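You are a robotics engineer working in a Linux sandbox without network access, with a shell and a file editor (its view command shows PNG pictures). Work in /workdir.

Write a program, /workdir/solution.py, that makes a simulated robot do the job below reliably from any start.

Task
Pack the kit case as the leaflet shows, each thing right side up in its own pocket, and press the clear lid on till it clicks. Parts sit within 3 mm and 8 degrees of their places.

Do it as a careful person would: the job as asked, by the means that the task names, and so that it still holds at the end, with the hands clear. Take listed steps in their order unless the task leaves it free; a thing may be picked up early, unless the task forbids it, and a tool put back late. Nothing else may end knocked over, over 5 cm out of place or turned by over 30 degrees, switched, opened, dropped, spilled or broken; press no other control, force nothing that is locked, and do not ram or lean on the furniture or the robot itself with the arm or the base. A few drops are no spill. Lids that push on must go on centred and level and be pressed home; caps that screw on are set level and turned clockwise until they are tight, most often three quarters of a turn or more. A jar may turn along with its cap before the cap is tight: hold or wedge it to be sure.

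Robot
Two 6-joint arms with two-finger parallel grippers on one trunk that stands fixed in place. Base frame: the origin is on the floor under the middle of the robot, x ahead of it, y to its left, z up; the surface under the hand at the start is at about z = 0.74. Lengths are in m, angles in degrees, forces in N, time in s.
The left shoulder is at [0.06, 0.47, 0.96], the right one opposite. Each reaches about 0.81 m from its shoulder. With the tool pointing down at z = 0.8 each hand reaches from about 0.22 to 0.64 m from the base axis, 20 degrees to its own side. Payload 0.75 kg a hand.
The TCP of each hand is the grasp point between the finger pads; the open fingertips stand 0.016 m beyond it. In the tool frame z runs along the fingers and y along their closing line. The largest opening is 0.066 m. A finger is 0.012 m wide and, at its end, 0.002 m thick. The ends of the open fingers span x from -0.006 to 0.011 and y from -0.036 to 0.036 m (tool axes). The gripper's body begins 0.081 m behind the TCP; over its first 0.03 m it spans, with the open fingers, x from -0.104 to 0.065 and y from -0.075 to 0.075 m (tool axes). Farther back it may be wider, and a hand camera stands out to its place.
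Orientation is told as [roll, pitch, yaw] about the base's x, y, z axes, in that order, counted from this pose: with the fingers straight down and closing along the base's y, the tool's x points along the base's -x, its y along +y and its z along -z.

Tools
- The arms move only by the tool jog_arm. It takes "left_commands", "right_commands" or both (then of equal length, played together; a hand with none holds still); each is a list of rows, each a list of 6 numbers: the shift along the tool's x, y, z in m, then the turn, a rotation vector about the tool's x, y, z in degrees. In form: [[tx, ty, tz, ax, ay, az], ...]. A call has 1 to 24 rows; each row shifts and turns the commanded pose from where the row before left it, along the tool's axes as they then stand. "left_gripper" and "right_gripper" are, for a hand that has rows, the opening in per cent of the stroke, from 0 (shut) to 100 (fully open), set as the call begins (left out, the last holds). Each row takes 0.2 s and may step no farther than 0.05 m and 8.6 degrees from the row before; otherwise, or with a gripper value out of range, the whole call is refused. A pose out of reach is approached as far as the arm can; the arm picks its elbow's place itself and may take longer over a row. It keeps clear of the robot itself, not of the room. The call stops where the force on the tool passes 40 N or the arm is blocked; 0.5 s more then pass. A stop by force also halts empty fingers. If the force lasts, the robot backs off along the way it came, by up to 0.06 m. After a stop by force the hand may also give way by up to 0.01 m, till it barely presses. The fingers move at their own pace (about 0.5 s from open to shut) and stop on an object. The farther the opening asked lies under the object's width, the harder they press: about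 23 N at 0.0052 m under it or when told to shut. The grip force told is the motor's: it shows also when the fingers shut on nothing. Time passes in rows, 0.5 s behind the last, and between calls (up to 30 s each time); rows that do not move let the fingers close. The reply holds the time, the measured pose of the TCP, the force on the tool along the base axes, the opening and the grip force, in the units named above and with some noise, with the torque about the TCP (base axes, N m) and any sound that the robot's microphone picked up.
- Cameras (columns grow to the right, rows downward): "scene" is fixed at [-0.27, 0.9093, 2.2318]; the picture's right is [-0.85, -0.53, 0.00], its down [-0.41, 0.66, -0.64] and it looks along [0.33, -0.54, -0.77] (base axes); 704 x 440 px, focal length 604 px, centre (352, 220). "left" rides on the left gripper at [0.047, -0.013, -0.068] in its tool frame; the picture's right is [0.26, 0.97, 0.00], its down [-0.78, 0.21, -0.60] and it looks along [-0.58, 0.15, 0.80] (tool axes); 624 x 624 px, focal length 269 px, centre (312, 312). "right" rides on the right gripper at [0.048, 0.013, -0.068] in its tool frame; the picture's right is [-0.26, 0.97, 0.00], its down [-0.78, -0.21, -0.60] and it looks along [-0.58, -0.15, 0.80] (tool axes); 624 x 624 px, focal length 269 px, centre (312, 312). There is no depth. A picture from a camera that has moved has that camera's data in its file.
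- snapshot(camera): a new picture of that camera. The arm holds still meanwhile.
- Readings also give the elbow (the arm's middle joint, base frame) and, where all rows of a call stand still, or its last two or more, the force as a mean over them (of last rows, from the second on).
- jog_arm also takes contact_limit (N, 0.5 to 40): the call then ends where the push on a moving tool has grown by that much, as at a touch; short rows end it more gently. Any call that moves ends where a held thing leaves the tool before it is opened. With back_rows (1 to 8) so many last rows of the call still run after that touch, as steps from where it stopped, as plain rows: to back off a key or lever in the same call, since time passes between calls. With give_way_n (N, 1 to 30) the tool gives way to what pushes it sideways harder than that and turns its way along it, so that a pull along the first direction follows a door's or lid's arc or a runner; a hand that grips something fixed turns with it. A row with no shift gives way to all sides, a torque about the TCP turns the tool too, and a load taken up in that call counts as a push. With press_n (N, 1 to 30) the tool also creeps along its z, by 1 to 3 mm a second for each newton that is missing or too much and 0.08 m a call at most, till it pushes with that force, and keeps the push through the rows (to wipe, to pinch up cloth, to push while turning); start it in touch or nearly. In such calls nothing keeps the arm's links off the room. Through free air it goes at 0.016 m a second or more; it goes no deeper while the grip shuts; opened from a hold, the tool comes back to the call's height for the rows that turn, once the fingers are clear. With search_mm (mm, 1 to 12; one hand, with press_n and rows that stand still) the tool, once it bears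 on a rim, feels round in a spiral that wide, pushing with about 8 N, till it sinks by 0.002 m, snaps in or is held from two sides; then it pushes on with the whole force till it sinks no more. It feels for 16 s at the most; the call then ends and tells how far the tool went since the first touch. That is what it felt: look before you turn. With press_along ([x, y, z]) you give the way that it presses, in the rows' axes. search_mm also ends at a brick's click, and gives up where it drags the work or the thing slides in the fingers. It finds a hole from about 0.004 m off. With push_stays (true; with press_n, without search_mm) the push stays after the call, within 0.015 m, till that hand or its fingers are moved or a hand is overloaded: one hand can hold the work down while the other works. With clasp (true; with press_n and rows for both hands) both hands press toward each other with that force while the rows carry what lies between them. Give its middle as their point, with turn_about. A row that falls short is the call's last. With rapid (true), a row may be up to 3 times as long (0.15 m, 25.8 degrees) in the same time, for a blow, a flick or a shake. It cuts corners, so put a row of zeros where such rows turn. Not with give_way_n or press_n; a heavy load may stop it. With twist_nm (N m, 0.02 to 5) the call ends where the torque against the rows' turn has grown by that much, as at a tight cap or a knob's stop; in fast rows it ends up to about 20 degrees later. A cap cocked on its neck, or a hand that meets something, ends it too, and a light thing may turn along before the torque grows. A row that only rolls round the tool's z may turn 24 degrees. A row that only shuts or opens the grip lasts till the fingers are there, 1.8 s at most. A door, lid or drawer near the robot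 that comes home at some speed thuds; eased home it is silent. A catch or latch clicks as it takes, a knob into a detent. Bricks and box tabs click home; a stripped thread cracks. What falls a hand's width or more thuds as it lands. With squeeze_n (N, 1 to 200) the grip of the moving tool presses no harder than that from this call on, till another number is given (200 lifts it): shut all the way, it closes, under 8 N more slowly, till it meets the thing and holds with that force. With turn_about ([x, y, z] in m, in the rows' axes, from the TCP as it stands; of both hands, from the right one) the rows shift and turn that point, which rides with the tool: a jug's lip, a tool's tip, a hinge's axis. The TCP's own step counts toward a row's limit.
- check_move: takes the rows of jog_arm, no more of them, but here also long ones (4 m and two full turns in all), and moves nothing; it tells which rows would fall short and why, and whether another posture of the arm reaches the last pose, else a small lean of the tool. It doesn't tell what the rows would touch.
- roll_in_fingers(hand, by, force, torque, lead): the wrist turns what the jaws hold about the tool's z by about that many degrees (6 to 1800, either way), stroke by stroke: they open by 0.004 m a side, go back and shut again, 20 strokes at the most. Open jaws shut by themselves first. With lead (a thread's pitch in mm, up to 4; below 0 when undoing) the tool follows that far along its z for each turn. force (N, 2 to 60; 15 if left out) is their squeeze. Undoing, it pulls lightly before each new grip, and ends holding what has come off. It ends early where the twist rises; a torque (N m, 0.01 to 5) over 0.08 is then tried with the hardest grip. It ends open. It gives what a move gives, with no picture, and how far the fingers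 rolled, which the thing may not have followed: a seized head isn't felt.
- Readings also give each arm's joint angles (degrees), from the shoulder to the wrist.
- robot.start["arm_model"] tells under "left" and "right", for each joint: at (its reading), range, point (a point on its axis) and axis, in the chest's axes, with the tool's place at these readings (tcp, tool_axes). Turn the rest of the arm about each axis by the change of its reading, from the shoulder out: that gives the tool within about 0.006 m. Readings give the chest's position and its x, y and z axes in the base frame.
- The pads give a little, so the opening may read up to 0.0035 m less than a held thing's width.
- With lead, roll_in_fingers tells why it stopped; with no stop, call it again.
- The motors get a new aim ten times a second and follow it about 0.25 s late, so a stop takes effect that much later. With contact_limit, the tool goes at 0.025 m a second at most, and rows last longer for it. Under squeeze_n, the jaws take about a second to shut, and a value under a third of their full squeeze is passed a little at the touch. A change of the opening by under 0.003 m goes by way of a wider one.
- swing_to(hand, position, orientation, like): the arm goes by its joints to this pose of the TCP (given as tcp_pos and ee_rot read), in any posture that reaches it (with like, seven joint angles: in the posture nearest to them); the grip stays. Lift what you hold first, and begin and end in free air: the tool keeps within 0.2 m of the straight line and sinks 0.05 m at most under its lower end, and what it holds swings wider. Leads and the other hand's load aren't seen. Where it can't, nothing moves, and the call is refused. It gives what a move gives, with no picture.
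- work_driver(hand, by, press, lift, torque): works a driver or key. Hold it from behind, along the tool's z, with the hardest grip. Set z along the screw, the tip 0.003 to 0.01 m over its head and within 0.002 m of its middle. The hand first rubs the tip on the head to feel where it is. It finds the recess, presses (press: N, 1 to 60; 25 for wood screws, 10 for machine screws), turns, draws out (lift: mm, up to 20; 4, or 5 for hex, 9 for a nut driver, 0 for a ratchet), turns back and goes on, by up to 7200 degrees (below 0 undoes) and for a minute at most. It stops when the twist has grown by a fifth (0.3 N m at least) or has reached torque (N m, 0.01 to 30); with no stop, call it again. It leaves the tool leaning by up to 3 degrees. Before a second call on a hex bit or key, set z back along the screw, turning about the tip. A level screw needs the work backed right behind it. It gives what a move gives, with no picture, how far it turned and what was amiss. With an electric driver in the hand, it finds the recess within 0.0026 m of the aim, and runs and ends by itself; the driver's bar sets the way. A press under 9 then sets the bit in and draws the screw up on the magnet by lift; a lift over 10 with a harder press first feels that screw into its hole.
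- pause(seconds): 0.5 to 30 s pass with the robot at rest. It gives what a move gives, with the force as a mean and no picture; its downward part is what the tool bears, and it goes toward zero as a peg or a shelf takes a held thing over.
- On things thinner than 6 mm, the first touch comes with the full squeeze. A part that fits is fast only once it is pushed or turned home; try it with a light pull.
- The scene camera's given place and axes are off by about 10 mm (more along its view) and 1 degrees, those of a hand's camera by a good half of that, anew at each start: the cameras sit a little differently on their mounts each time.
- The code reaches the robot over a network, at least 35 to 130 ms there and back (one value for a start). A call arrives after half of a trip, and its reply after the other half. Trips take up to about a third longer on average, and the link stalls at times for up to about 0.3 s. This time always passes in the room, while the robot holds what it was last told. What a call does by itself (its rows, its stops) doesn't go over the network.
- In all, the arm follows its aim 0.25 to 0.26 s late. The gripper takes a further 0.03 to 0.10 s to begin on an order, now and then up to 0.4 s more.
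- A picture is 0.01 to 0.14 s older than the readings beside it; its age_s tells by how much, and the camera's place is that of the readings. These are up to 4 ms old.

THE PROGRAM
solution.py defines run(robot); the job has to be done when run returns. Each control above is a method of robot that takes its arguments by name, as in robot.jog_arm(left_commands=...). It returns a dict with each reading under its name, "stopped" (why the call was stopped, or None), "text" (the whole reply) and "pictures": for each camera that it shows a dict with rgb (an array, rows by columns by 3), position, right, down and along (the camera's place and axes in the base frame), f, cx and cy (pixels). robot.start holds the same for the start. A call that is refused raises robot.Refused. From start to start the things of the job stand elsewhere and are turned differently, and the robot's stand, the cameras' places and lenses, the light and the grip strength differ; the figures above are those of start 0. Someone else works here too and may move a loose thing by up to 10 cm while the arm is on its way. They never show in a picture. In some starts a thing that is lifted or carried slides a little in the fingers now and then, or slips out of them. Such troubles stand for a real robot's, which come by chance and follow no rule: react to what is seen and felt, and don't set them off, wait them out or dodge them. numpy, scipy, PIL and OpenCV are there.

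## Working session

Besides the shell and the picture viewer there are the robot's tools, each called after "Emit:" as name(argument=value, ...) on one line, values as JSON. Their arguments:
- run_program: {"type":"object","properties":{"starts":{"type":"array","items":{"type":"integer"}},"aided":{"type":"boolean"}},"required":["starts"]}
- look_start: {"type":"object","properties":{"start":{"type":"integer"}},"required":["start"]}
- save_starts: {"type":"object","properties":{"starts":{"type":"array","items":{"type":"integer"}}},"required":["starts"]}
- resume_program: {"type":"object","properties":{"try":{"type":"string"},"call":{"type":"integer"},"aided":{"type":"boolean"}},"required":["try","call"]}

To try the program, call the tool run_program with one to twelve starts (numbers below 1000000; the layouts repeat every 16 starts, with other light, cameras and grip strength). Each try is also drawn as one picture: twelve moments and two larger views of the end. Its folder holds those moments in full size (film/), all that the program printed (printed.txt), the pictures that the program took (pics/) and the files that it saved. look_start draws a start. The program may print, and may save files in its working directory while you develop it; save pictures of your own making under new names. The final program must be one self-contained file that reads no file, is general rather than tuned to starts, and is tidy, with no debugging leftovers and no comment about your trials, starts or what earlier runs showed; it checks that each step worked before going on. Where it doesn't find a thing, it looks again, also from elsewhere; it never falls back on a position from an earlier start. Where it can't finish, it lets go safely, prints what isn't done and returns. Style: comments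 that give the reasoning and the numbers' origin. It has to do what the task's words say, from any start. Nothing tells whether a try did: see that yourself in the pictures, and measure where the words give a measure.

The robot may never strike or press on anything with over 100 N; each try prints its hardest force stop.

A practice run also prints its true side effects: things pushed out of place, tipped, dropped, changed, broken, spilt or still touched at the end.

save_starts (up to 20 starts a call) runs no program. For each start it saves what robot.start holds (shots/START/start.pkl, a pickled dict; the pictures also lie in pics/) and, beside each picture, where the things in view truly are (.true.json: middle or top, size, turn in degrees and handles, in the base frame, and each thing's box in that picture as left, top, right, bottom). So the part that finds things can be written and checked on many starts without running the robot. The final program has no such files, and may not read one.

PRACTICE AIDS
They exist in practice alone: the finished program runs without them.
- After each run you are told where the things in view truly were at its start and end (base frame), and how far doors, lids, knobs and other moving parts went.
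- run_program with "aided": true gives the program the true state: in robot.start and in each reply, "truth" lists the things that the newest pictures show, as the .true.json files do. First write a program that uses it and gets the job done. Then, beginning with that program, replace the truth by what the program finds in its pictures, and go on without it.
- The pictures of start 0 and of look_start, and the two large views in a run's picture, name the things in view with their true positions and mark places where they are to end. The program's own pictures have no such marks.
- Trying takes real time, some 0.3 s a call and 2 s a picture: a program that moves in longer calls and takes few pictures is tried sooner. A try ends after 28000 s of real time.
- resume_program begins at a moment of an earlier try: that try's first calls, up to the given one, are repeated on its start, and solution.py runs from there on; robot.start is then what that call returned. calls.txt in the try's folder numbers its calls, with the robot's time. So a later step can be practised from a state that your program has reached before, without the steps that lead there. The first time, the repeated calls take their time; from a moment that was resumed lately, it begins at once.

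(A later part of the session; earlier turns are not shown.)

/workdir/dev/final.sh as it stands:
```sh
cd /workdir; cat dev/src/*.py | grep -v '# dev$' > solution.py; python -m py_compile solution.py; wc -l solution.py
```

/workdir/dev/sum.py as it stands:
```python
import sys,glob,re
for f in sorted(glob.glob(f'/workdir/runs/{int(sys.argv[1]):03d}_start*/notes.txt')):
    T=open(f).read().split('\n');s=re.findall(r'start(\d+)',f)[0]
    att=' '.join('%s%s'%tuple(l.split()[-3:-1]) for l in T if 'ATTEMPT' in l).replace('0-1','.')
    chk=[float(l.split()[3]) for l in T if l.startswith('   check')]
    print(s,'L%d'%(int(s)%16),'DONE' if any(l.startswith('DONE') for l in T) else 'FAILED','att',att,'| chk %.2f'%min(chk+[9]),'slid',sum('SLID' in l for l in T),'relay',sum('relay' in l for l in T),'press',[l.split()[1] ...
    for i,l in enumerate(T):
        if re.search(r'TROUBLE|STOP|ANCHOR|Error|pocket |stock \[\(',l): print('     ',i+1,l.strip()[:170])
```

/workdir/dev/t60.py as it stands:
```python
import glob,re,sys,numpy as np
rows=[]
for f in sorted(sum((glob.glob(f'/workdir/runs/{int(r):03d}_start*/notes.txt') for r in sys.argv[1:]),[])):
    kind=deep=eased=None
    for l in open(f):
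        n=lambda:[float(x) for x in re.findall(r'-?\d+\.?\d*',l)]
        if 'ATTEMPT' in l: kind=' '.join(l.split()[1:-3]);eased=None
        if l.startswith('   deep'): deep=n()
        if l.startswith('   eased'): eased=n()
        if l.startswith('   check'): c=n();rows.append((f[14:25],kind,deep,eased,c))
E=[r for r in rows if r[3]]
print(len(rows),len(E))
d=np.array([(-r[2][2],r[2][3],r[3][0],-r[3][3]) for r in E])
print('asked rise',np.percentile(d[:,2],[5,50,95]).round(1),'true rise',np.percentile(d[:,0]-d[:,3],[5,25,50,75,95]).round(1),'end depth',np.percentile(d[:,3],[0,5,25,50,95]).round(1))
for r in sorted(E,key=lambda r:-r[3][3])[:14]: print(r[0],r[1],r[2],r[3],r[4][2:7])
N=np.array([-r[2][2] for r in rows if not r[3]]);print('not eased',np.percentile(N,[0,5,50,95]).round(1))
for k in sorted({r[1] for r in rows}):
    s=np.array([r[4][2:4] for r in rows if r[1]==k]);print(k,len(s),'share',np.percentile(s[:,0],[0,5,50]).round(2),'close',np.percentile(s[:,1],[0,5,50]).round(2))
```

```bash
cd /workdir && python dev/sum.py 33 && python dev/t60.py 33; grep -n "RESUNK" runs/033_start*/notes.txt; grep -n -B25 -A12 "TROUBLE" runs/033_start103/notes.txt
```

```text
100 L4 DONE att 01 01 01 01 00 . 01 00 00 01 00 00 00 01 01 02 01 | chk 0.77 slid 3 relay 6 press ['8', '13', '18']
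      267 STOP stopped in row 8 (left hand): the held thing left the tool; the commanded pose is now the measured one d in row 8 (left hand): the held thing left the tool; the comm
      268 STOP stopped in row 8 (left hand): the held thing left the tool; the commanded pose is now the measured one time: 628.1
      278 TROUBLE the left arm stopped in row 8 (left hand): the held thing left the tool; the commanded pose is now the measured one
      280 stock [('knob', 1)]
103 L7 DONE att 00 00 01 02 00 00 00 00 00 01 01 01 00 00 00 01 01 | chk 0.09 slid 3 relay 3 press ['8', '13']
      378 TROUBLE the tenting leg does not seem to sit in its pocket
96 L0 DONE att 00 00 00 00 00 00 10 00 00 01 01 00 01 01 00 00 01 00 | chk 0.54 slid 2 relay 2 press ['8']
      163 pocket controller pack False 0.25 0.91 0.37 0.82 [-5.2 0.1 6.9]
      174 pocket ball True 0.51 0.59 0.48 0.58 [0.7 -0.2 -1.4]
      175 pocket controller pack False 0.00 0.00 0.36 0.42 [-1.6 -2.1 -8.3]
99 L3 DONE att 01 00 03 01 01 01 00 00 00 00 00 01 00 00 00 00 00 | chk 0.80 slid 2 relay 9 press ['8', '13']
      81 TROUBLE the cable tin is not as it was
      420 pocket tenting leg True 0.49 0.53 0.77 0.81 [1.0 2.7 0.9]
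65 42
asked rise [0.7 1.5 2.2] true rise [0.  0.5 1.2 2.4 3.3] end depth [ 3.3  4.7  6.8  8.  10.6]
033_start10 blue switch box [-0.3, 0.8, -6.5, 5.29] [0.99, -1.6, -0.6, -3.3] [0.97, 0.92, -0.6, 0.1, -1.3]
033_start10 knob [-0.8, 0.0, -7.2, 6.24] [1.65, 0.5, 1.0, -3.9] [0.9, 0.74, -0.7, 0.8, -0.1]
033_start10 knob [-1.1, -0.3, -9.0, 7.25] [2.75, 0.1, 0.8, -4.7] [0.88, 0.75, 0.3, 0.8, -0.1]
033_start10 blue switch box [0.6, -0.9, -8.3, 8.1] [1.22, 0.7, 0.7, -5.0] [0.96, 0.89, 0.3, 0.4, -0.9]
033_start99 ball [0.7, 0.7, -8.7, 7.93] [1.76, 0.9, -0.1, -5.7] [0.8, 0.61, -0.5, -0.9, 0.0]
033_start10 cable tin [-2.5, -0.0, -8.2, 8.46] [0.72, -2.6, 0.0, -5.8] [0.98, 0.92, -0.4, 0.4, 0.2]
033_start99 brown switch box [0.3, -0.7, -8.4, 7.99] [1.44, 1.0, 0.6, -5.9] [0.98, 0.88, -0.1, 0.8, 0.3]
033_start10 ball seat [-1.7, 0.2, -7.7, 5.94] [2.17, -1.5, -0.1, -6.1] [0.92, 0.75, -1.0, 0.8, 0.3]
033_start96 cable tin [-0.3, 0.3, -7.0, 6.52] [1.5, 0.5, -0.0, -6.2] [0.96, 0.87, -0.2, 0.1, 0.5]
033_start10 ball seat [-0.5, 0.2, -7.7, 7.33] [1.36, -0.2, 0.5, -6.7] [0.93, 0.81, -0.6, 0.7, 0.6]
033_start10 controller pack [0.6, 0.2, -7.2, 6.96] [1.26, 0.4, 0.6, -6.8] [1.0, 0.92, -0.4, 0.1, -0.2]
033_start99 cable tin [-1.8, 0.3, -8.6, 7.91] [1.65, -1.1, 0.5, -6.8] [0.87, 0.75, -0.1, 0.2, 0.0]
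033_start99 ball seat [-0.4, 0.3, -9.2, 9.05] [1.18, 1.0, 0.3, -6.9] [0.94, 0.82, 0.3, 0.6, 0.6]
033_start10 red switch box [-0.4, -1.1, -9.8, 9.69] [1.1, 0.6, 0.2, -7.0] [0.98, 0.95, 0.7, 0.7, -0.2]
not eased [ 4.6  5.5  8.1 10.3]
ball 4 share [0.77 0.77 0.8 ] close [0.61 0.61 0.66]
ball seat 4 share [0.92 0.92 0.94] close [0.75 0.76 0.82]
blue switch box 4 share [0.95 0.95 0.96] close [0.89 0.89 0.9 ]
brown switch box 4 share [0.8  0.82 0.97] close [0.73 0.75 0.89]
cable tin 4 share [0.87 0.87 0.92] close [0.74 0.74 0.81]
controller pack 9 share [0.54 0.68 0.94] close [0.48 0.6  0.88]
knob 8 share [0.81 0.82 0.87] close [0.71 0.71 0.74]
lube pot 4 share [0.94 0.94 0.96] close [0.81 0.81 0.86]
red switch box 4 share [0.95 0.95 0.98] close [0.87 0.88 0.93]
screw vial 4 share [0.94 0.94 0.97] close [0.81 0.81 0.84]
tenting leg 16 share [0.09 0.68 0.93] close [0.08 0.63 0.88]
runs/033_start100/notes.txt:257:   RESUNK [-0.5 0.8 -7.2] 5.50
runs/033_start103/notes.txt:66:   RESUNK [-0.2 0.5 -6.1] 5.50
353-   ATTEMPT tenting leg 0 0 7.47
354-   deep [0.8 -0.9 -10.0] 11.00
355-   spare 14.00
356-   case 179 34 0.37 [2.1 -2.8 0.2] [0.1 0.0 -1.2]
357-   check 179 41 0.90 0.85 [0.0 0.0 -0.0] [0.2 0.0 0.0]
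358-tenting leg left tilt -25 lean 0 cost 5.38  [331.6 248.9] t 720.20
359-   sight 180 60 0.72 [0.2 0.8 -1.6] [-0.0 0.0 0.0]
360-   sight 181 137 0.82 [-0.1 -0.1 -0.1] [-0.0 0.0 0.0]
361-   off [-1.2 -0.3 0.2] held 182 49 0.71 [-0.3 -0.4 0.3] [-0.0 -0.0 0.0] gap 14.60
362-   move 3.85 False J [-71.5 64.2 38.7 15.6 60.9 -42.8]
363-   hand 183 50 0.60 [-0.2 0.0 0.1 -0.4] | 0.64 [-0.6 0.0 0.4 -0.7] gap 14.60
364-   case 183 37 0.54 [-2.7 3.5 1.0] [-0.1 0.0 1.1]
365-   hand 184 28 0.68 [-0.1 0.0 0.1 -0.5] | 0.74 [0.0 0.0 0.2 -1.1] gap 14.60
366-   case 184 59 0.55 [0.1 0.7 -0.2] [0.0 -0.2 0.8]
367-   line [1.6 -2.1 0.0] 7.66
368-   line [0.2 0.0 0.0] 8.78
369-   sink [-1.6 0.5 -3.4] [6.4, -20.8, -2.1] inside 6.00
370-   bear 0 [0.1 -0.6 -4.9] [-10.6, 28.6, 3.2]
371-   bear 1 [-0.7 0.5 -7.9] [-4.1, 11.4, 3.4]
372-   hand 185 24 0.83 [-0.1 -0.1 0.1 -0.4] | 0.93 [0.1 -0.0 0.2 -1.2] gap 14.60
373-   ATTEMPT tenting leg 0 1 6.86
374-   deep [-0.2 -0.8 -8.5] 11.00
375-   spare 14.00
376-   case 186 16 0.42 [0.0 -6.0 0.0] [0.0 0.0 -0.7]
377-   check 186 46 0.09 0.08 [-0.0 -0.1 0.0] [0.0 -0.0 -0.0]
378:TROUBLE the tenting leg does not seem to sit in its pocket 
379-find_case 372 0.74
380-   stock []
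381-lid right tilt 0 lean 0 cost 0.89  [567.4 -457.4] t 804.70
382-   sight 203 215 0.88 [-1.3 1.2 1.7] [-0.0 0.0 -0.1]
383-   sight 204 378 0.87 [0.0 0.2 -0.1] [-0.0 0.0 0.0]
384-   off [-1.0 0.2 -0.9] held 205 151 0.90 [-0.1 0.2 0.0] [-0.4 0.1 -0.0] gap 15.60
385-   move 0.34 False J [48.5 45.0 66.6 -0.8 71.2 44.6]
386-   hand 206 151 0.91 [0.0 -0.0 -0.0 -0.1] | 0.91 [0.0 -0.0 -0.0 -0.1] gap 15.60
387-   case 206 328 0.56 [-0.1 0.1 -0.0] [0.0 -0.2 -0.0]
388-   hand 207 101 0.75 [0.1 -0.0 -0.0 -0.1] | 0.75 [0.1 -0.0 -0.0 -0.2] gap 15.60
389-   case 207 526 0.50 [-0.1 -0.1 -0.2] [0.1 -0.3 0.0]
390-   line [0.2 -1.0 -0.4] 3.11
```

```bash
cd /workdir && sed -n 128,205p runs/033_start96/notes.txt | cut -c1-190
```

```text
   case 80 134 0.73 [-0.3 0.1 1.0] [0.0 0.2 -0.1]
   check 80 48 0.83 0.76 [1.0 -0.6 -0.1] [0.0 0.0 0.0]
controller pack right tilt 10 lean 0 cost 1.38  [256.8 -216.8] t 318.20
   sight 81 82 0.74 [2.0 -1.3 -4.4] [-0.0 0.0 0.3]
   sight 82 151 0.70 [-0.0 0.3 1.2] [-0.0 0.0 -0.2]
   off [-0.6 -1.1 -1.4] held 83 72 0.50 [0.0 -0.2 0.6] [0.3 0.3 -0.5] gap 24.40
   move 0.75 False J [41.0 48.1 71.1 4.2 69.8 38.1]
   hand 84 72 0.57 [-0.1 0.1 0.2 0.1] | 0.66 [-0.0 0.1 0.9 -3.6] gap 24.40
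   case 84 191 0.80 [0.1 -0.2 0.3] [0.1 0.0 -0.0]
   hand 85 53 0.48 [0.0 -0.0 0.0 0.1] | 0.61 [-0.4 0.1 1.4 -3.0] gap 24.40
   case 85 310 0.82 [-0.1 -0.0 0.1] [0.1 -0.1 -0.0]
   line [0.1 -2.1 0.0] 4.45
   line [0.4 -0.2 0.0] 4.35
   sink [-0.8 -1.4 -3.6] [-6.3, -7.0, -1.5] inside 5.75
   bear 0 [-0.3 -1.0 -3.8] [-1.8, -3.6, 13.9]
   bear 1 [0.0 -0.4 -3.8] [-11.5, -11.6, 12.6]
   bear 2 [0.1 0.0 -3.9] [-0.6, -2.2, 12.4]
   bear 3 [0.1 0.0 -4.2] [-11.2, -11.1, 16.4]
   hand 86 72 0.37 [0.2 0.1 0.1 0.1] | 0.65 [0.8 0.1 0.2 -3.6] gap 24.40
   SLID
   case 86 174 0.78 [-0.1 0.1 0.3] [0.1 0.0 0.0]
   hand 87 46 0.59 [-0.1 -0.1 -0.1 0.2] | 0.62 [-0.5 0.0 0.4 1.0] gap 24.40
   case 87 309 0.81 [0.1 -0.1 0.2] [-0.1 0.0 -0.1]
   line [-0.4 -1.0 0.1] 6.83
   line [0.3 -0.7 0.1] 7.19
   line [0.2 0.7 0.1] 6.70
   sink [-1.6 -0.9 -4.4] [10.4, 8.8, -2.1] inside 5.45
   bear 0 [-1.3 -1.0 -5.6] [1.7, 0.6, 11.7]
   hand 88 44 0.59 [-0.1 -0.1 -0.1 0.2] | 0.63 [-0.7 0.0 0.6 1.3] gap 24.40
   ATTEMPT controller pack 1 0 5.70
   deep [-1.2 -0.6 -5.7] 6.55
   spare 14.00
   case 89 211 0.78 [-0.2 -0.0 0.3] [0.2 0.0 0.1]
   check 89 65 0.54 0.48 [0.6 -0.3 0.1] [0.1 0.1 0.5]
find_case 932 0.85
   pocket controller pack False 0.25 0.91 0.37 0.82 [-5.2 0.1 6.9]
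   stock []
   righting 14.00 1.01 0.46 0.00 to lean 0.00 tilt -20.00 span 26.00
controller pack right tilt 0 lean 20 cost 1.47 relay [415.2 -129.5] t 406.60
   sight 106 97 0.87 [0.1 0.6 -0.4] [1.3 -1.2 0.3]
   sight 107 186 0.88 [-0.2 -0.1 0.2] [-0.2 0.3 -0.3]
   off [0.1 0.2 -0.3] held 108 74 0.76 [0.7 0.1 -0.2] [-0.2 -0.2 -0.0] gap 24.40
   righting 14.00 0.00 0.50 0.00 to lean 0.00 tilt -20.14 span 26.00
   move 0.50 [480.0 -810.0] J [-37.9 40.4 90.6 -6.0 30.0 11.0]
   down [1.9 -0.8 0.3] [-0.1 -0.2 0.1]
find_case 1086 0.88
   pocket ball True 0.51 0.59 0.48 0.58 [0.7 -0.2 -1.4]
   pocket controller pack False 0.00 0.00 0.36 0.42 [-1.6 -2.1 -8.3]
   stock []
controller pack right tilt -20 lean 0 cost 2.85  [482.1 -809.5] t 488.30
   sight 126 95 0.83 [0.3 0.8 0.1] [0.0 -0.0 -0.2]
   sight 127 196 0.90 [0.1 -0.1 0.4] [0.0 -0.0 -0.0]
   off [-0.0 0.9 0.1] held 128 78 0.80 [0.4 0.3 -0.1] [-0.0 0.2 -0.3] gap 24.40
   move 1.72 False J [49.8 36.1 96.8 -28.0 37.7 69.0]
   hand 129 78 0.74 [-0.2 0.1 0.1 0.1] | 0.74 [-0.4 0.1 0.2 0.4] gap 24.40
   case 129 77 0.77 [-0.4 -0.2 0.1] [-0.0 0.0 -0.1]
   hand 130 54 0.85 [0.1 0.1 -0.0 0.1] | 0.86 [0.2 0.0 -0.1 0.1] gap 24.40
   case 130 146 0.80 [-0.0 0.0 0.0] [-0.1 -0.0 -0.0]
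   line [-0.3 0.2 0.0] 5.83
   sink [-0.1 -1.0 -3.5] [2.9, 3.6, -2.2] inside 6.00
   bear 0 [-0.1 -1.1 -6.5] [-1.2, -3.4, 7.1]
   hand 131 52 0.80 [0.1 0.0 -0.0 0.1] | 0.80 [0.1 0.0 -0.1 0.2] gap 24.40
   ATTEMPT controller pack 0 0 6.63
   deep [-0.2 -1.3 -6.6] 8.15
   spare 14.00
   case 132 62 0.72 [-0.0 0.0 0.1] [-0.1 0.1 0.0]
   check 132 72 0.88 0.77 [-0.5 -0.7 0.1] [-0.1 0.3 -0.1]
controller pack right tilt 15 lean 0 cost 3.33  [252.5 -314.1] t 518.60
   sight 133 106 0.93 [0.2 0.2 0.4] [-0.0 -0.0 0.2]
   sight 134 193 0.88 [-0.1 0.1 0.2] [-0.0 -0.0 -0.0]
   off [0.2 -0.1 -0.2] held 135 89 0.78 [0.2 0.2 0.1] [0.3 -0.2 0.1] gap 38.20
   move 0.77 False J [45.0 45.2 77.7 -13.7 69.7 -39.6]
   hand 136 89 0.80 [-0.1 -0.1 0.2 0.0] | 0.80 [-0.0 -0.1 0.2 -0.0] gap 38.20
   case 136 71 0.58 [0.6 0.1 0.5] [0.1 -0.1 -0.1]
   hand 137 69 0.79 [-0.2 -0.0 0.4 0.1] | 0.79 [-0.1 0.2 0.3 -0.0] gap 38.20
   case 137 113 0.53 [0.1 0.3 0.3] [0.1 -0.1 -0.1]
   line [0.5 -1.8 0.0] 4.73
   line [-0.4 -0.0 0.0] 4.44
```

```bash
cd /workdir && cat dev/src/60_scene.py
```

```text
# ---------------------------------------------------------------- what stands where

class Part:
    def __init__(self, kind, place):
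        self.kind, self.place = kind, place

    @property
    def points(self):
        return carry(self.place, body_points(self.kind))

    @property
    def upright(self):
        return lean_of(self.place) < 12 * DEG or self.kind is LID  # the lid is only ever taken by its handle

    @property
    def fallen(self):
        return lean_of(self.place) > 3 * DEG or self.place[2, 3] > TABLE + 5 * MM


def rim_bodies(place, sizes, width, low, high):
    """The four bars that run just inside the outline of a rectangle."""
    line = corners(sizes[0] - width, sizes[1] - width, 0)
    block = grid(*[np.array([-0.5, 0.5]) * width / MM] * 2, (low / MM, high / MM))
    return [carry(place, np.r_[a + block, b + block]) for a, b in zip(line, np.roll(line, 1, 0))]


def lid_bodies(lid, height=LID_HEIGHT):
    """The lid's box up to a height (the band alone hides anything), and its handle."""
    handle = [corners(LID.length, LID.width, z) for z in (LID_HEIGHT, LID.height)]
    return [carry(lid, np.r_[corners(*TRAY, 0), corners(*TRAY, height)]), carry(lid, np.vstack(handle))]


def dark_lid_bodies(lid):
    return lid_bodies(lid)[1:] + rim_bodies(lid, TRAY, LID_WALL, BAND_LOW, BAND_HIGH)


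class Terrain:
    """The height of whatever stands on the table, widened by ever larger margins."""
    MARGINS = np.array([0, 2, 4, 8, 16]) * MM

    def __init__(self, bodies, leaflet, unknown):
        self.heights = np.full(MAP_SIZE[::-1], TABLE, np.float32)
        for points in sorted(bodies, key=lambda points: points[:, 2].max()):
            fill(self.heights, points, float(points[:, 2].max()))
        if leaflet is not None:
            ramp = np.zeros_like(self.heights)
            back = LEAFLET_SLOPE * np.sin(LEAFLET_LEAN)
            for start in np.arange(0, back, MAP_CELL):
                fill(ramp, carry(leaflet, corners(back - start, LEAFLET_WIDTH, 0, ((back + start) / 2, 0))),
                     TABLE + (start + MAP_CELL) / np.tan(LEAFLET_LEAN))
            self.heights = np.maximum(self.heights, ramp)
        self.heights = np.maximum(self.heights, TABLE + unknown)
        self.maps = [cv2.dilate(self.heights, disc(margin)) for margin in self.MARGINS]

    @staticmethod
    def _over(chart, points):
        cells = np.clip(to_cells(points) + 0.5, 0, np.array(MAP_SIZE) - 1).astype(int)
        return (points[..., 2] - chart[cells[..., 1], cells[..., 0]]).min(-1)

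    def headroom(self, points):
        """How far sets of points are above all things, with the widest margin."""
        return self._over(self.maps[-1], points)

    def crowding(self, points):
        """A cost for sets of points that grows as they come near to things, till they touch."""
        costs = (np.inf, 6, 2, 0.6, 0.2)
        return sum(np.where(self._over(chart, points) < 0.5 * MM, cost, 0) for chart, cost in zip(self.maps, costs))


class Scene:
    def __init__(self):
        self.case, self.lid, self.leaflet, self.loose = Case(), None, None, []
        self.refuted = []                              # parts that a close look did not bear out
        self.failed_spots = []                         # where a part could not be set down
        self.lid_lost = False                          # whether the lid is neither held nor found
        self.closed = False                            # whether the lid has clicked home
        self.bare = np.zeros(MAP_SIZE[::-1], bool)     # where nothing but mat and known things was seen
        self.strange = np.zeros(MAP_SIZE[::-1], bool)  # where something large and unknown was seen
        self.ground = None                             # 1 on the open mat as first seen, fading toward clutter

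    def note(self, part):
        if part.kind is LID:
            self.lid, self.lid_lost = part, False
        else:
            self.loose.append(part)

    def note_found(self, part):
        """A part that was missed may sit in a pocket after all."""
        for pocket in self.case.pockets:
            if pocket.kind is part.kind and lean_of(part.place) < 4 * DEG:
                if np.linalg.norm(difference(self.seat(pocket), part.place)[:3]) < 2.5 * MM:
                    pocket.tried = pocket.filled = True
                    return
        self.note(part)

    def forget(self, part):
        if part.kind is LID:
            self.lid = None
        else:
            self.loose.remove(part)

    @property
    def next_kind(self):
        return next((pocket.kind for pocket in self.case.pockets if not pocket.filled), LID)

    def next_pocket(self, kind):
        """Of like pockets the farthest is filled first, so that the hand need not reach over the others."""
        return max((pocket for pocket in self.case.pockets if pocket.kind is kind),
                   key=lambda pocket: (not pocket.filled, reach_to(self.seat(pocket))))

    def seat(self, pocket):
        """Where the foot of a pocket's part belongs."""
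        return self.case.place @ raised(pocket.place, -POCKET_DEPTH)

    def goal(self, kind):
        return raised(self.case.place, TRAY_RIM - FOAM_TOP) if kind is LID else self.seat(self.next_pocket(kind))

    def case_body(self):
        return carry(self.case.place, np.r_[corners(*TRAY, 0), corners(*TRAY, TABLE - FOAM_TOP)])

    def packed_bodies(self, skip=(), full=False):
        return [carry(self.seat(pocket), body_points(pocket.kind)).clip([-9, -9, FOAM_TOP], 9)
                for pocket in self.case.pockets if (pocket.filled or full) and pocket not in skip]

    def bodies(self, skip=(), lid_height=BAND_HIGH):
        """All but the case itself and the parts to skip, as convex sets of points."""
        found = [part.points for part in self.loose if part not in skip] + self.packed_bodies(skip)
        if self.lid is not None:
            box, handle = lid_bodies(self.lid.place, lid_height)
            if self.lid not in skip:
                found += [box, handle]
            elif lid_height == LID_HEIGHT and not self.lid.fallen:  # the hand must keep off its box all the same
                found.append(box)
        return found

    def terrain(self, skip=(), full=False):
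        """As things stand, or with the case full."""
        bodies = self.bodies(skip, LID_HEIGHT) + [self.case_body()] + self.packed_bodies(full=full)
        # What is neither mat nor known is taken to be as tall as the bench's instruments. A lid that
        # was lost may lie anywhere, as high as on the tallest packed part.
        unknown = np.maximum(self.strange * 0.075, self.lid_lost * (VIAL.height + LID.height + 0.01))
        return Terrain(bodies, self.leaflet, unknown.astype(np.float32))

    def check_pocket(self, pocket, views):
        """Sees whether its part sits in a pocket; one that stands proud of it counts as loose.

        From so far a seated part scores 0.35 or more, mostly 0.6; an empty pocket 0.35 at most, mostly 0.
        So one that a close look has shown seated gets the benefit of the doubt.
        """
        kind, seat = pocket.kind, self.seat(pocket)
        shown = steep_views(views, [view.without(self.packed_bodies([pocket]), 1) for view in views], seat[:3, 3])
        if len(shown[0]) < 2 or top_signs(kind, *shown, seat) is None:
            return
        yaw = DEG * (not kind.round)
        seated = fit_part(kind, *shown, seat, [MM, MM, MM, DEG, DEG, yaw], (3, 2, 2), POCKET_DEPTH)
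        doubt = [3 * MM, 3 * MM, 4 * MM, 8 * DEG, 8 * DEG, 2 * yaw]
        proud = best_fit(kind, *shown, seat, doubt, grid(0, 0, (4, 8, 12)), POCKET_DEPTH)
        scores = [fit.share * likeness(kind, *shown, fit.place) for fit in (seated, proud)]
        pocket.filled = scores[0] > (0.25 if pocket.filled else 0.42)
        pocket.content = inverse(self.case.place) @ seated.place
        clearer = proud.closeness > seated.closeness + 0.1 and scores[1] > max(0.35, scores[0] + 0.15)
        if clearer and difference(seat, proud.place)[2] > 3 * MM:
            pocket.filled = False
            self.loose.append(Part(kind, proud.place))
        if not pocket.filled or scores[0] < .55: note('   pocket', kind.name, pocket.filled, *scores, seated.closeness, proud.closeness, difference(seat, proud.place)[:3] / MM)  # dev

    def missing(self, kind):
        """How many of a kind are neither packed nor known to be somewhere."""
        if kind is LID:
            return int(self.lid is None)
        return (sum(pocket.kind is kind and not pocket.filled for pocket in self.case.pockets) + (kind is RING)
                - sum(part.kind is kind for part in self.loose))

    def take_stock(self, views, held=None):
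        """Finds the leaflet, the lid and all parts that stand on the table, but for one of the kind held."""
        self.loose, self.lid = [], None
        masks = [view.without(self.bodies() + [self.case_body()], 2) for view in views]

        def explain(bodies):
            masks[:] = [view.without(bodies, 2, mask) for view, mask in zip(views, masks)]

        if self.leaflet is None:
            self.leaflet = search_leaflet(views, masks)
        if self.leaflet is not None:
            explain([leaflet_points(self.leaflet)])
        lid = held is not LID and search_lid(views, masks)
        if lid:
            self.note(Part(LID, levelled(lid.place, TABLE)))
            explain(lid_bodies(self.lid.place, BAND_HIGH))
        for pocket in self.case.pockets:
            if pocket.tried and (lid or self.next_kind is not LID):  # through the lid all colours are amiss
                self.check_pocket(pocket, views)
        for kind in SEARCH_ORDER:
            if self.missing(kind) > (kind is held):
                refuted = [part.place for part in self.refuted if part.kind is kind]
                places = search_parts(kind, views, masks, self.missing(kind) - (kind is held), refuted)
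                parts = [Part(kind, place) for place in places]
                self.loose += parts
                explain([part.points for part in parts])
        note('   stock', [(k.name, self.missing(k)) for k in SEARCH_ORDER + (LID,) if self.missing(k)])  # dev
        mat, weight = mosaic(views, masks, [view.painted(MAT) for view in views], TABLE)
        known = np.zeros(MAP_SIZE[::-1], np.uint8)
        for points in self.bodies() + [self.case_body()]:
            fill(known, points, 1)
        known = cv2.dilate(known, disc(8 * MM)) > 0
        self.bare = known | ((mat > 0.4) & (weight > 0.01))
        # The floor before the table's edge is no obstacle, and the leaflet's shape is known.
        strange = (~self.bare & (weight > 0.01) & np.maximum.accumulate(self.bare, 1)).astype(np.uint8)
        if self.leaflet is not None:
            fill(strange, leaflet_points(self.leaflet), 0)
        self.strange = cv2.morphologyEx(strange, cv2.MORPH_OPEN, disc(12 * MM)) > 0
        if self.ground is None:
            self.ground = cv2.GaussianBlur(self.bare.astype(np.float32), (0, 0), 10 * MM / MAP_CELL) ** 4

    def traces(self, kind, view):
        """1 where a view shows a paint of that kind which no known thing accounts for, else 0."""
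        case = self.case
        known = {DARK: rim_bodies(case.place, TRAY, 4 * MM, TABLE - FOAM_TOP, 0)
                 + [carry(case.place, pocket.outline()[:, :3]) for pocket in case.pockets if not pocket.filled]}
        for part in self.loose + [Part(pocket.kind, self.seat(pocket)) for pocket in case.pockets if pocket.filled]:
            known.setdefault(part.kind.paints, []).append(part.points)
        if self.lid is not None:
            known[DARK] += dark_lid_bodies(self.lid.place)
        if self.leaflet is not None:
            known[paint()] = [leaflet_points(self.leaflet)]
        image = view.painted(kind.paints)
        for paints, bodies in known.items():
            image *= np.maximum(view.without(bodies, 2), 1 - view.painted(paints))
        return image

    def free_places(self, terrain, length, width, yaws=(0.0,)):
        """Where a strip with round ends lies all on bare mat: by spots on a 3 cm grid, the places at those yaws."""
        room = cv2.distanceTransform((self.bare & (terrain.heights < TABLE + MM)).astype(np.uint8), cv2.DIST_L2, 5)
        axis, step = np.outer(np.linspace(-0.5, 0.5, 5), [length - width, 0, 0]), int(0.03 / MAP_CELL)
        found = []
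        for row, column in np.argwhere(room[::step, ::step] * MAP_CELL > width / 2) * step:
            spot = from_cells(column, row)
            places = pose([*spot, TABLE], about_z(yaws))
            fine = sample(room, to_cells(carry(places, axis))).min(1) * MAP_CELL > width / 2
            if fine.any() and all(np.linalg.norm(spot - other) > 0.05 for other in self.failed_spots):
                found.append(places[fine])
        return found
```

```bash
cd /workdir && sh dev/final.sh && python dev/unused.py; awk 'length>120' solution.py; grep -n "note(\|dump\|traceback\|# dev\|open(" solution.py | head -20; cp solution.py dev/final_034.py; md5sum solution.py
```

```text
2294 solution.py
undefined set()
1204:    def note(self, part):
1217:        self.note(part)
1310:            self.note(Part(LID, levelled(lid.place, TABLE)))
1816:            self.scene.note(Part(LID, place))
2069:        self.scene.note(Part(kind, round_middle(kind, middle_of(kind, place) + off() * [1, 1, 0], turned)))
2177:        self.scene.note(Part(LID, self.scene.goal(LID)))
852baf0d8dc332791ee755fbe804d2a7  solution.py
```

```bash
cd /workdir && grep -n "#" solution.py | cut -c1-170 | grep -i -n "start\b\|trial\|run \|tried\|earlier\|layout\|seen in\|practice" 
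```

```text
5:109:# Links and joint ranges as robot.start["arm_model"] gives them; the ranges are kept a little
42:628:        self.tried = False  # whether a part has been brought here
54:848:# Maps of the table: columns run along x and rows along y.
80:1313:            if pocket.tried and (lid or self.next_kind is not LID):  # through the lid all colours are amiss
```

Emit:
run_program(starts=[1003,1004,1005,1006,1007,1008,1009,1010])

```text
start 1003: the program ran to its end; ended at 696 s after 509 calls; force stops 0; side effects: none; picture: runs/034_start1003/film.png
truly, at the start (base frame, m): kit case middle [0.402, -0.098, 0.751], turned 175.0 degrees; red switch box middle [0.331, -0.413, 0.751], turned -76.0 degrees; brown switch box middle [0.263, -0.53, 0.751], turned 78.0 degrees; blue switch box middle [0.381, -0.248, 0.751], turned -147.0 degrees; white controller pack middle [0.244, -0.33, 0.751], turned 53.0 degrees; white controller pack middle [0.273, -0.438, 0.751], turned 123.0 degrees; purple ball middle [0.564, 0.132, 0.757], turned 16.0 degrees; black ball seat middle [0.335, 0.141, 0.751], turned 6.0 degrees; cable tin middle [0.481, 0.066, 0.752], turned -50.0 degrees; tenting leg middle [0.697, 0.207, 0.757], turned 139.0 degrees; tenting leg middle [0.628, 0.194, 0.757], turned 140.0 degrees; tenting leg middle [0.4, 0.108, 0.757], turned -46.0 degrees; tenting leg middle [0.277, 0.17, 0.757], turned 93.0 degrees; brass knob middle [0.34, 0.239, 0.751], turned -120.0 degrees; brass knob middle [0.64, 0.323, 0.751], turned 32.0 degrees; screw vial middle [0.413, 0.191, 0.76], turned -78.0 degrees
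truly, at the end (base frame, m): kit case middle [0.403, -0.095, 0.751], turned 175.0 degrees; red switch box middle [0.482, -0.163, 0.761], turned -5.0 degrees; brown switch box middle [0.397, -0.155, 0.761], turned -5.0 degrees; blue switch box middle [0.313, -0.148, 0.761], turned 175.0 degrees; white controller pack middle [0.299, -0.087, 0.761], turned 175.0 degrees; white controller pack middle [0.342, -0.09, 0.761], turned 175.0 degrees; purple ball middle [0.503, -0.105, 0.767], turned -49.0 degrees; black ball seat middle [0.455, -0.1, 0.761], turned -29.0 degrees; cable tin middle [0.397, -0.094, 0.762], turned -65.0 degrees; tenting leg middle [0.432, -0.038, 0.767], turned 144.0 degrees; tenting leg middle [0.488, -0.043, 0.767], turned 135.0 degrees; tenting leg middle [0.515, -0.045, 0.767], turned -62.0 degrees; tenting leg middle [0.459, -0.04, 0.767], turned 148.0 degrees; brass knob middle [0.369, -0.032, 0.761], turned -95.0 degrees; brass knob middle [0.401, -0.034, 0.761], turned -13.0 degrees; screw vial middle [0.337, -0.029, 0.77], turned -43.0 degrees
All parts are seen in their pockets, and the lid has clicked.

start 1004: the program ran to its end; ended at 798 s after 565 calls; force stops 0; side effects: none; picture: runs/034_start1004/film.png
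truly, at the start (base frame, m): kit case middle [0.41, -0.114, 0.751], turned -90.0 degrees; red switch box middle [0.339, -0.306, 0.751], turned -87.0 degrees; brown switch box middle [0.566, -0.195, 0.751], turned -165.0 degrees; blue switch box middle [0.334, -0.426, 0.751], turned 87.0 degrees; white controller pack middle [0.28, -0.249, 0.751], turned -71.0 degrees; white controller pack middle [0.27, -0.409, 0.751], turned -179.0 degrees; purple ball middle [0.33, 0.24, 0.757], turned 88.0 degrees; black ball seat middle [0.334, 0.324, 0.751], turned 37.0 degrees; cable tin middle [0.643, 0.226, 0.752], turned 24.0 degrees; tenting leg middle [0.338, 0.054, 0.757], turned 34.0 degrees; tenting leg middle [0.226, 0.25, 0.757], turned -22.0 degrees; tenting leg middle [0.449, 0.137, 0.757], turned 169.0 degrees; tenting leg middle [0.259, 0.068, 0.757], turned -176.0 degrees; brass knob middle [0.46, 0.379, 0.751], turned -134.0 degrees; brass knob middle [0.603, -0.037, 0.751], turned 178.0 degrees; screw vial middle [0.4, 0.221, 0.76], turned -156.0 degrees
truly, at the end (base frame, m): kit case middle [0.414, -0.112, 0.751], turned -89.0 degrees; red switch box middle [0.472, -0.026, 0.761], turned -89.0 degrees; brown switch box middle [0.474, -0.111, 0.761], turned -89.0 degrees; blue switch box middle [0.475, -0.197, 0.761], turned 91.0 degrees; white controller pack middle [0.415, -0.174, 0.761], turned -89.0 degrees; white controller pack middle [0.415, -0.217, 0.761], turned -89.0 degrees; purple ball middle [0.413, -0.009, 0.767], turned 59.0 degrees; black ball seat middle [0.412, -0.06, 0.761], turned -52.0 degrees; cable tin middle [0.413, -0.118, 0.762], turned -14.0 degrees; tenting leg middle [0.352, -0.033, 0.767], turned 5.0 degrees; tenting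 leg middle [0.353, -0.089, 0.767], turned 61.0 degrees; tenting leg middle [0.352, -0.004, 0.767], turned 150.0 degrees; tenting leg middle [0.353, -0.061, 0.767], turned -125.0 degrees; brass knob middle [0.354, -0.12, 0.761], turned 128.0 degrees; brass knob middle [0.354, -0.152, 0.761], turned 59.0 degrees; screw vial middle [0.355, -0.184, 0.77], turned -95.0 degrees
All parts are seen in their pockets, and the lid has clicked.

start 1005: the program ran to its end; ended at 870 s after 634 calls; force stops 0; side effects: none; picture: runs/034_start1005/film.png
truly, at the start (base frame, m): kit case middle [0.468, -0.12, 0.751], turned -90.0 degrees; red switch box middle [0.388, -0.305, 0.751], turned 88.0 degrees; brown switch box middle [0.309, -0.56, 0.751], turned -112.0 degrees; blue switch box middle [0.618, -0.189, 0.751], turned -65.0 degrees; white controller pack middle [0.367, -0.457, 0.751], turned 96.0 degrees; white controller pack middle [0.384, -0.525, 0.751], turned 110.0 degrees; purple ball middle [0.71, 0.279, 0.757], turned 137.0 degrees; black ball seat middle [0.454, 0.239, 0.751], turned -178.0 degrees; cable tin middle [0.332, 0.13, 0.752], turned 67.0 degrees; tenting leg middle [0.383, 0.046, 0.757], turned 49.0 degrees; tenting leg middle [0.624, 0.113, 0.757], turned 148.0 degrees; tenting leg middle [0.32, 0.247, 0.757], turned -128.0 degrees; tenting leg middle [0.602, 0.056, 0.757], turned 162.0 degrees; brass knob middle [0.522, 0.077, 0.751], turned -15.0 degrees; brass knob middle [0.627, -0.021, 0.751], turned 114.0 degrees; screw vial middle [0.292, 0.033, 0.76], turned 67.0 degrees
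truly, at the end (base frame, m): kit case middle [0.468, -0.118, 0.751], turned -91.0 degrees; red switch box middle [0.531, -0.035, 0.761], turned -91.0 degrees; brown switch box middle [0.528, -0.12, 0.761], turned -91.0 degrees; blue switch box middle [0.526, -0.204, 0.761], turned -91.0 degrees; white controller pack middle [0.467, -0.18, 0.761], turned 89.0 degrees; white controller pack middle [0.466, -0.222, 0.761], turned 89.0 degrees; purple ball middle [0.471, -0.016, 0.767], turned 86.0 degrees; black ball seat middle [0.468, -0.066, 0.761], turned 100.0 degrees; cable tin middle [0.467, -0.124, 0.762], turned 35.0 degrees; tenting leg middle [0.411, -0.009, 0.767], turned 57.0 degrees; tenting leg middle [0.41, -0.064, 0.767], turned 87.0 degrees; tenting leg middle [0.411, -0.037, 0.767], turned 159.0 degrees; tenting leg middle [0.409, -0.092, 0.767], turned 110.0 degrees; brass knob middle [0.408, -0.155, 0.761], turned -7.0 degrees; brass knob middle [0.408, -0.122, 0.761], turned -126.0 degrees; screw vial middle [0.406, -0.188, 0.77], turned 117.0 degrees
All parts are seen in their pockets, and the lid has clicked.

start 1006: the program ran to its end; ended at 817 s after 591 calls; force stops 0; side effects: none; picture: runs/034_start1006/film.png
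truly, at the start (base frame, m): kit case middle [0.468, -0.02, 0.751], turned -90.0 degrees; red switch box middle [0.41, -0.245, 0.751], turned 93.0 degrees; brown switch box middle [0.4, -0.372, 0.751], turned -65.0 degrees; blue switch box middle [0.339, -0.206, 0.751], turned 7.0 degrees; white controller pack middle [0.292, -0.305, 0.751], turned 25.0 degrees; white controller pack middle [0.311, -0.468, 0.751], turned -22.0 degrees; purple ball middle [0.64, 0.057, 0.757], turned 5.0 degrees; black ball seat middle [0.378, 0.166, 0.751], turned 173.0 degrees; cable tin middle [0.641, 0.365, 0.752], turned -145.0 degrees; tenting leg middle [0.643, 0.286, 0.757], turned 111.0 degrees; tenting leg middle [0.369, 0.232, 0.757], turned -61.0 degrees; tenting leg middle [0.637, -0.012, 0.757], turned 42.0 degrees; tenting leg middle [0.464, 0.398, 0.757], turned 81.0 degrees; brass knob middle [0.445, 0.344, 0.751], turned -120.0 degrees; brass knob middle [0.39, 0.278, 0.751], turned -24.0 degrees; screw vial middle [0.32, -0.035, 0.76], turned 126.0 degrees
truly, at the end (base frame, m): kit case middle [0.465, -0.016, 0.751], turned -91.0 degrees; red switch box middle [0.528, 0.067, 0.761], turned 89.0 degrees; brown switch box middle [0.525, -0.018, 0.761], turned -91.0 degrees; blue switch box middle [0.524, -0.102, 0.761], turned 89.0 degrees; white controller pack middle [0.462, -0.121, 0.761], turned 89.0 degrees; white controller pack middle [0.464, -0.078, 0.761], turned -91.0 degrees; purple ball middle [0.467, 0.085, 0.767], turned -74.0 degrees; black ball seat middle [0.466, 0.035, 0.761], turned 161.0 degrees; cable tin middle [0.466, -0.022, 0.762], turned 172.0 degrees; tenting leg middle [0.406, 0.065, 0.767], turned 69.0 degrees; tenting leg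 middle [0.407, 0.037, 0.767], turned -92.0 degrees; tenting leg middle [0.408, 0.093, 0.767], turned 100.0 degrees; tenting leg middle [0.406, 0.009, 0.767], turned 29.0 degrees; brass knob middle [0.405, -0.022, 0.761], turned -142.0 degrees; brass knob middle [0.405, -0.055, 0.761], turned -35.0 degrees; screw vial middle [0.404, -0.086, 0.77], turned 174.0 degrees
All parts are seen in their pockets, and the lid has clicked.

start 1007: the program ran to its end; ended at 858 s after 626 calls; force stops 0; side effects: none; picture: runs/034_start1007/film.png
truly, at the start (base frame, m): kit case middle [0.41, -0.099, 0.751], turned -93.0 degrees; red switch box middle [0.333, -0.408, 0.751], turned -96.0 degrees; brown switch box middle [0.323, -0.555, 0.751], turned 49.0 degrees; blue switch box middle [0.369, -0.306, 0.751], turned 137.0 degrees; white controller pack middle [0.27, -0.371, 0.751], turned -62.0 degrees; white controller pack middle [0.25, -0.469, 0.751], turned 25.0 degrees; purple ball middle [0.276, 0.01, 0.757], turned -79.0 degrees; black ball seat middle [0.502, 0.236, 0.751], turned -159.0 degrees; cable tin middle [0.559, -0.131, 0.752], turned -150.0 degrees; tenting leg middle [0.263, -0.104, 0.757], turned -20.0 degrees; tenting leg middle [0.44, 0.33, 0.757], turned 74.0 degrees; tenting leg middle [0.535, 0.04, 0.757], turned 46.0 degrees; tenting leg middle [0.292, 0.079, 0.757], turned -75.0 degrees; brass knob middle [0.274, 0.181, 0.751], turned 161.0 degrees; brass knob middle [0.388, 0.141, 0.751], turned -164.0 degrees; screw vial middle [0.339, 0.277, 0.76], turned 0.0 degrees
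truly, at the end (base frame, m): kit case middle [0.409, -0.098, 0.751], turned -93.0 degrees; red switch box middle [0.472, -0.017, 0.761], turned -93.0 degrees; brown switch box middle [0.469, -0.102, 0.761], turned 87.0 degrees; blue switch box middle [0.465, -0.186, 0.761], turned -93.0 degrees; white controller pack middle [0.405, -0.161, 0.761], turned -93.0 degrees; white controller pack middle [0.404, -0.202, 0.761], turned 88.0 degrees; purple ball middle [0.413, 0.003, 0.767], turned -51.0 degrees; black ball seat middle [0.41, -0.046, 0.761], turned 169.0 degrees; cable tin middle [0.409, -0.104, 0.762], turned -132.0 degrees; tenting leg middle [0.351, -0.043, 0.767], turned 16.0 degrees; tenting leg middle [0.353, 0.013, 0.767], turned 32.0 degrees; tenting leg middle [0.349, -0.072, 0.767], turned -7.0 degrees; tenting leg middle [0.352, -0.015, 0.767], turned -77.0 degrees; brass knob middle [0.346, -0.135, 0.761], turned -132.0 degrees; brass knob middle [0.348, -0.103, 0.761], turned -168.0 degrees; screw vial middle [0.346, -0.166, 0.77], turned 50.0 degrees
All parts are seen in their pockets, and the lid has clicked.

start 1008: the program ran to its end; ended at 767 s after 547 calls; force stops 0; side effects: none; picture: runs/034_start1008/film.png
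truly, at the start (base frame, m): kit case middle [0.418, -0.07, 0.751], turned -90.0 degrees; red switch box middle [0.285, -0.137, 0.751], turned 79.0 degrees; brown switch box middle [0.3, -0.511, 0.751], turned 139.0 degrees; blue switch box middle [0.258, -0.433, 0.751], turned -18.0 degrees; white controller pack middle [0.253, -0.218, 0.751], turned 99.0 degrees; white controller pack middle [0.248, -0.315, 0.751], turned 14.0 degrees; purple ball middle [0.453, 0.298, 0.757], turned 108.0 degrees; black ball seat middle [0.568, 0.12, 0.751], turned -10.0 degrees; cable tin middle [0.559, -0.037, 0.752], turned 7.0 degrees; tenting leg middle [0.356, -0.234, 0.757], turned -35.0 degrees; tenting leg middle [0.264, 0.192, 0.757], turned 30.0 degrees; tenting leg middle [0.377, 0.355, 0.757], turned 27.0 degrees; tenting leg middle [0.324, 0.31, 0.757], turned -21.0 degrees; brass knob middle [0.579, 0.031, 0.751], turned 140.0 degrees; brass knob middle [0.398, 0.263, 0.751], turned -60.0 degrees; screw vial middle [0.463, 0.148, 0.76], turned 14.0 degrees
truly, at the end (base frame, m): kit case middle [0.418, -0.067, 0.751], turned -89.0 degrees; red switch box middle [0.477, 0.019, 0.761], turned 90.0 degrees; brown switch box middle [0.478, -0.067, 0.761], turned -89.0 degrees; blue switch box middle [0.479, -0.152, 0.761], turned 91.0 degrees; white controller pack middle [0.418, -0.129, 0.761], turned 90.0 degrees; white controller pack middle [0.419, -0.172, 0.761], turned 91.0 degrees; purple ball middle [0.416, 0.035, 0.767], turned 69.0 degrees; black ball seat middle [0.417, -0.016, 0.761], turned -35.0 degrees; cable tin middle [0.419, -0.074, 0.762], turned 30.0 degrees; tenting leg middle [0.358, -0.016, 0.767], turned -24.0 degrees; tenting leg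 middle [0.357, 0.013, 0.767], turned -11.0 degrees; tenting leg middle [0.357, 0.04, 0.767], turned -69.0 degrees; brass knob middle [0.358, -0.107, 0.761], turned 111.0 degrees; brass knob middle [0.358, -0.075, 0.761], turned -49.0 degrees; screw vial middle [0.359, -0.139, 0.77], turned 14.0 degrees; lube pot middle [0.359, -0.175, 0.764], turned 135.0 degrees
Taking stock again, because the ball seat is not as it was.
All parts are seen in their pockets, and the lid has clicked.

start 1009: the program ran to its end; ended at 786 s after 567 calls; force stops 0; side effects: none; picture: runs/034_start1009/film.png
truly, at the start (base frame, m): kit case middle [0.418, 0.03, 0.751], turned -90.0 degrees; red switch box middle [0.337, -0.303, 0.751], turned -178.0 degrees; brown switch box middle [0.368, -0.163, 0.751], turned -28.0 degrees; blue switch box middle [0.273, -0.003, 0.751], turned 125.0 degrees; white controller pack middle [0.318, -0.236, 0.751], turned -102.0 degrees; white controller pack middle [0.311, -0.399, 0.751], turned -1.0 degrees; purple ball middle [0.57, 0.363, 0.757], turned 133.0 degrees; black ball seat middle [0.354, 0.264, 0.751], turned 111.0 degrees; cable tin middle [0.565, -0.076, 0.752], turned -94.0 degrees; tenting leg middle [0.475, 0.363, 0.757], turned 48.0 degrees; tenting leg middle [0.456, 0.277, 0.757], turned 128.0 degrees; tenting leg middle [0.43, 0.21, 0.757], turned -146.0 degrees; tenting leg middle [0.324, 0.193, 0.757], turned -164.0 degrees; brass knob middle [0.256, 0.125, 0.751], turned 36.0 degrees; brass knob middle [0.241, 0.255, 0.751], turned 124.0 degrees; screw vial middle [0.536, 0.199, 0.76], turned 50.0 degrees
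truly, at the end (base frame, m): kit case middle [0.421, 0.034, 0.751], turned -90.0 degrees; blue switch box middle [0.48, -0.051, 0.761], turned 90.0 degrees; white controller pack middle [0.42, -0.029, 0.761], turned -90.0 degrees; white controller pack middle [0.42, -0.07, 0.761], turned -91.0 degrees; black ball seat middle [0.42, 0.086, 0.761], turned 95.0 degrees; cable tin middle [0.42, 0.028, 0.762], turned -85.0 degrees; tenting leg middle [0.36, 0.086, 0.767], turned 2.0 degrees; tenting leg middle [0.36, 0.058, 0.767], turned 98.0 degrees; tenting leg middle [0.361, 0.114, 0.767], turned -175.0 degrees; brass knob middle [0.36, -0.006, 0.761], turned 87.0 degrees; brass knob middle [0.36, 0.027, 0.761], turned 4.0 degrees; screw vial middle [0.36, -0.037, 0.77], turned -10.0 degrees; lube pot middle [0.361, -0.073, 0.764], turned -56.0 degrees; clear lid middle [0.421, 0.034, 0.787], turned -90.0 degrees; green plug middle [0.318, -0.499, 0.746], turned -2.0 degrees; orange plug middle [0.268, -0.499, 0.746], turned -2.0 degrees
All parts are seen in their pockets, and the lid has clicked.

start 1010: the program ran to its end; ended at 1124 s after 787 calls; force stops 2, the hardest at 40 N; side effects: none; picture: runs/034_start1010/film.png
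truly, at the start (base frame, m): kit case middle [0.488, -0.063, 0.751], turned -173.0 degrees; red switch box middle [0.445, -0.419, 0.751], turned -95.0 degrees; brown switch box middle [0.387, -0.508, 0.751], turned 109.0 degrees; blue switch box middle [0.456, -0.225, 0.751], turned -84.0 degrees; white controller pack middle [0.436, -0.341, 0.751], turned 59.0 degrees; white controller pack middle [0.359, -0.283, 0.751], turned -32.0 degrees; purple ball middle [0.617, 0.292, 0.757], turned -141.0 degrees; black ball seat middle [0.687, 0.348, 0.751], turned 38.0 degrees; cable tin middle [0.473, 0.373, 0.752], turned 159.0 degrees; tenting leg middle [0.422, 0.086, 0.757], turned 9.0 degrees; tenting leg middle [0.398, 0.172, 0.757], turned 144.0 degrees; tenting leg middle [0.573, 0.115, 0.757], turned -107.0 degrees; tenting leg middle [0.324, 0.346, 0.757], turned 23.0 degrees; brass knob middle [0.473, 0.26, 0.751], turned -163.0 degrees; brass knob middle [0.544, 0.285, 0.751], turned 27.0 degrees; screw vial middle [0.555, 0.22, 0.76], turned -91.0 degrees
truly, at the end (base frame, m): kit case middle [0.49, -0.062, 0.751], turned -174.0 degrees; red switch box middle [0.58, -0.113, 0.761], turned -174.0 degrees; brown switch box middle [0.497, -0.121, 0.761], turned -174.0 degrees; blue switch box middle [0.413, -0.13, 0.761], turned -174.0 degrees; white controller pack middle [0.387, -0.073, 0.761], turned -174.0 degrees; white controller pack middle [0.428, -0.068, 0.761], turned 7.0 degrees; purple ball middle [0.59, -0.051, 0.767], turned 135.0 degrees; black ball seat middle [0.541, -0.056, 0.761], turned -36.0 degrees; cable tin middle [0.485, -0.063, 0.762], turned -164.0 degrees; tenting leg middle [0.562, 0.006, 0.767], turned 115.0 degrees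; tenting leg middle [0.535, 0.003, 0.767], turned 174.0 degrees; tenting leg middle [0.59, 0.009, 0.767], turned -101.0 degrees; tenting leg middle [0.507, 0.001, 0.767], turned 99.0 degrees; brass knob middle [0.444, -0.006, 0.761], turned -135.0 degrees; brass knob middle [0.476, -0.003, 0.761], turned -6.0 degrees; screw vial middle [0.412, -0.01, 0.77], turned -84.0 degrees
Taking stock again, because the tenting leg does not seem to sit in its pocket.
Taking stock again, because the right arm stopped in row 5 (right hand): the force on the tool passed its limit at 40 N (the readings are from after the stop); the commanded pose is now the measured one.
Taking stock again, because the right arm stopped in row 3 (right hand): the force on the tool passed its limit at 40 N (the readings are from after the stop); the commanded pose is now the measured one.
All parts are seen in their pockets, and the lid has clicked.
```

```bash
cd /workdir; ls runs/034_start1010 runs/034_start1010/film; ls runs/034_start1010/pics | wc -l; head -5 runs/034_start1010/calls.txt; grep -n -i "stop" runs/034_start1010/calls.txt | head; cat runs/034_start1010/printed.txt
```

```text
runs/034_start1010:
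calls.txt
film
film.png
pics
printed.txt
solution.py

runs/034_start1010/film:
00_0s.png
01_39s.png
02_79s.png
03_116s.png
04_189s.png
05_265s.png
06_371s.png
07_514s.png
08_707s.png
09_827s.png
10_972s.png
11_1124s.png
554
1 0.8 s swing_to
2 3.7 s jog_arm
3 4.5 s swing_to
4 8.1 s jog_arm
5 11.5 s jog_arm
Taking stock again, because the tenting leg does not seem to sit in its pocket.
Taking stock again, because the right arm stopped in row 5 (right hand): the force on the tool passed its limit at 40 N (the readings are from after the stop); the commanded pose is now the measured one.
Taking stock again, because the right arm stopped in row 3 (right hand): the force on the tool passed its limit at 40 N (the readings are from after the stop); the commanded pose is now the measured one.
All parts are seen in their pockets, and the lid has clicked.
```

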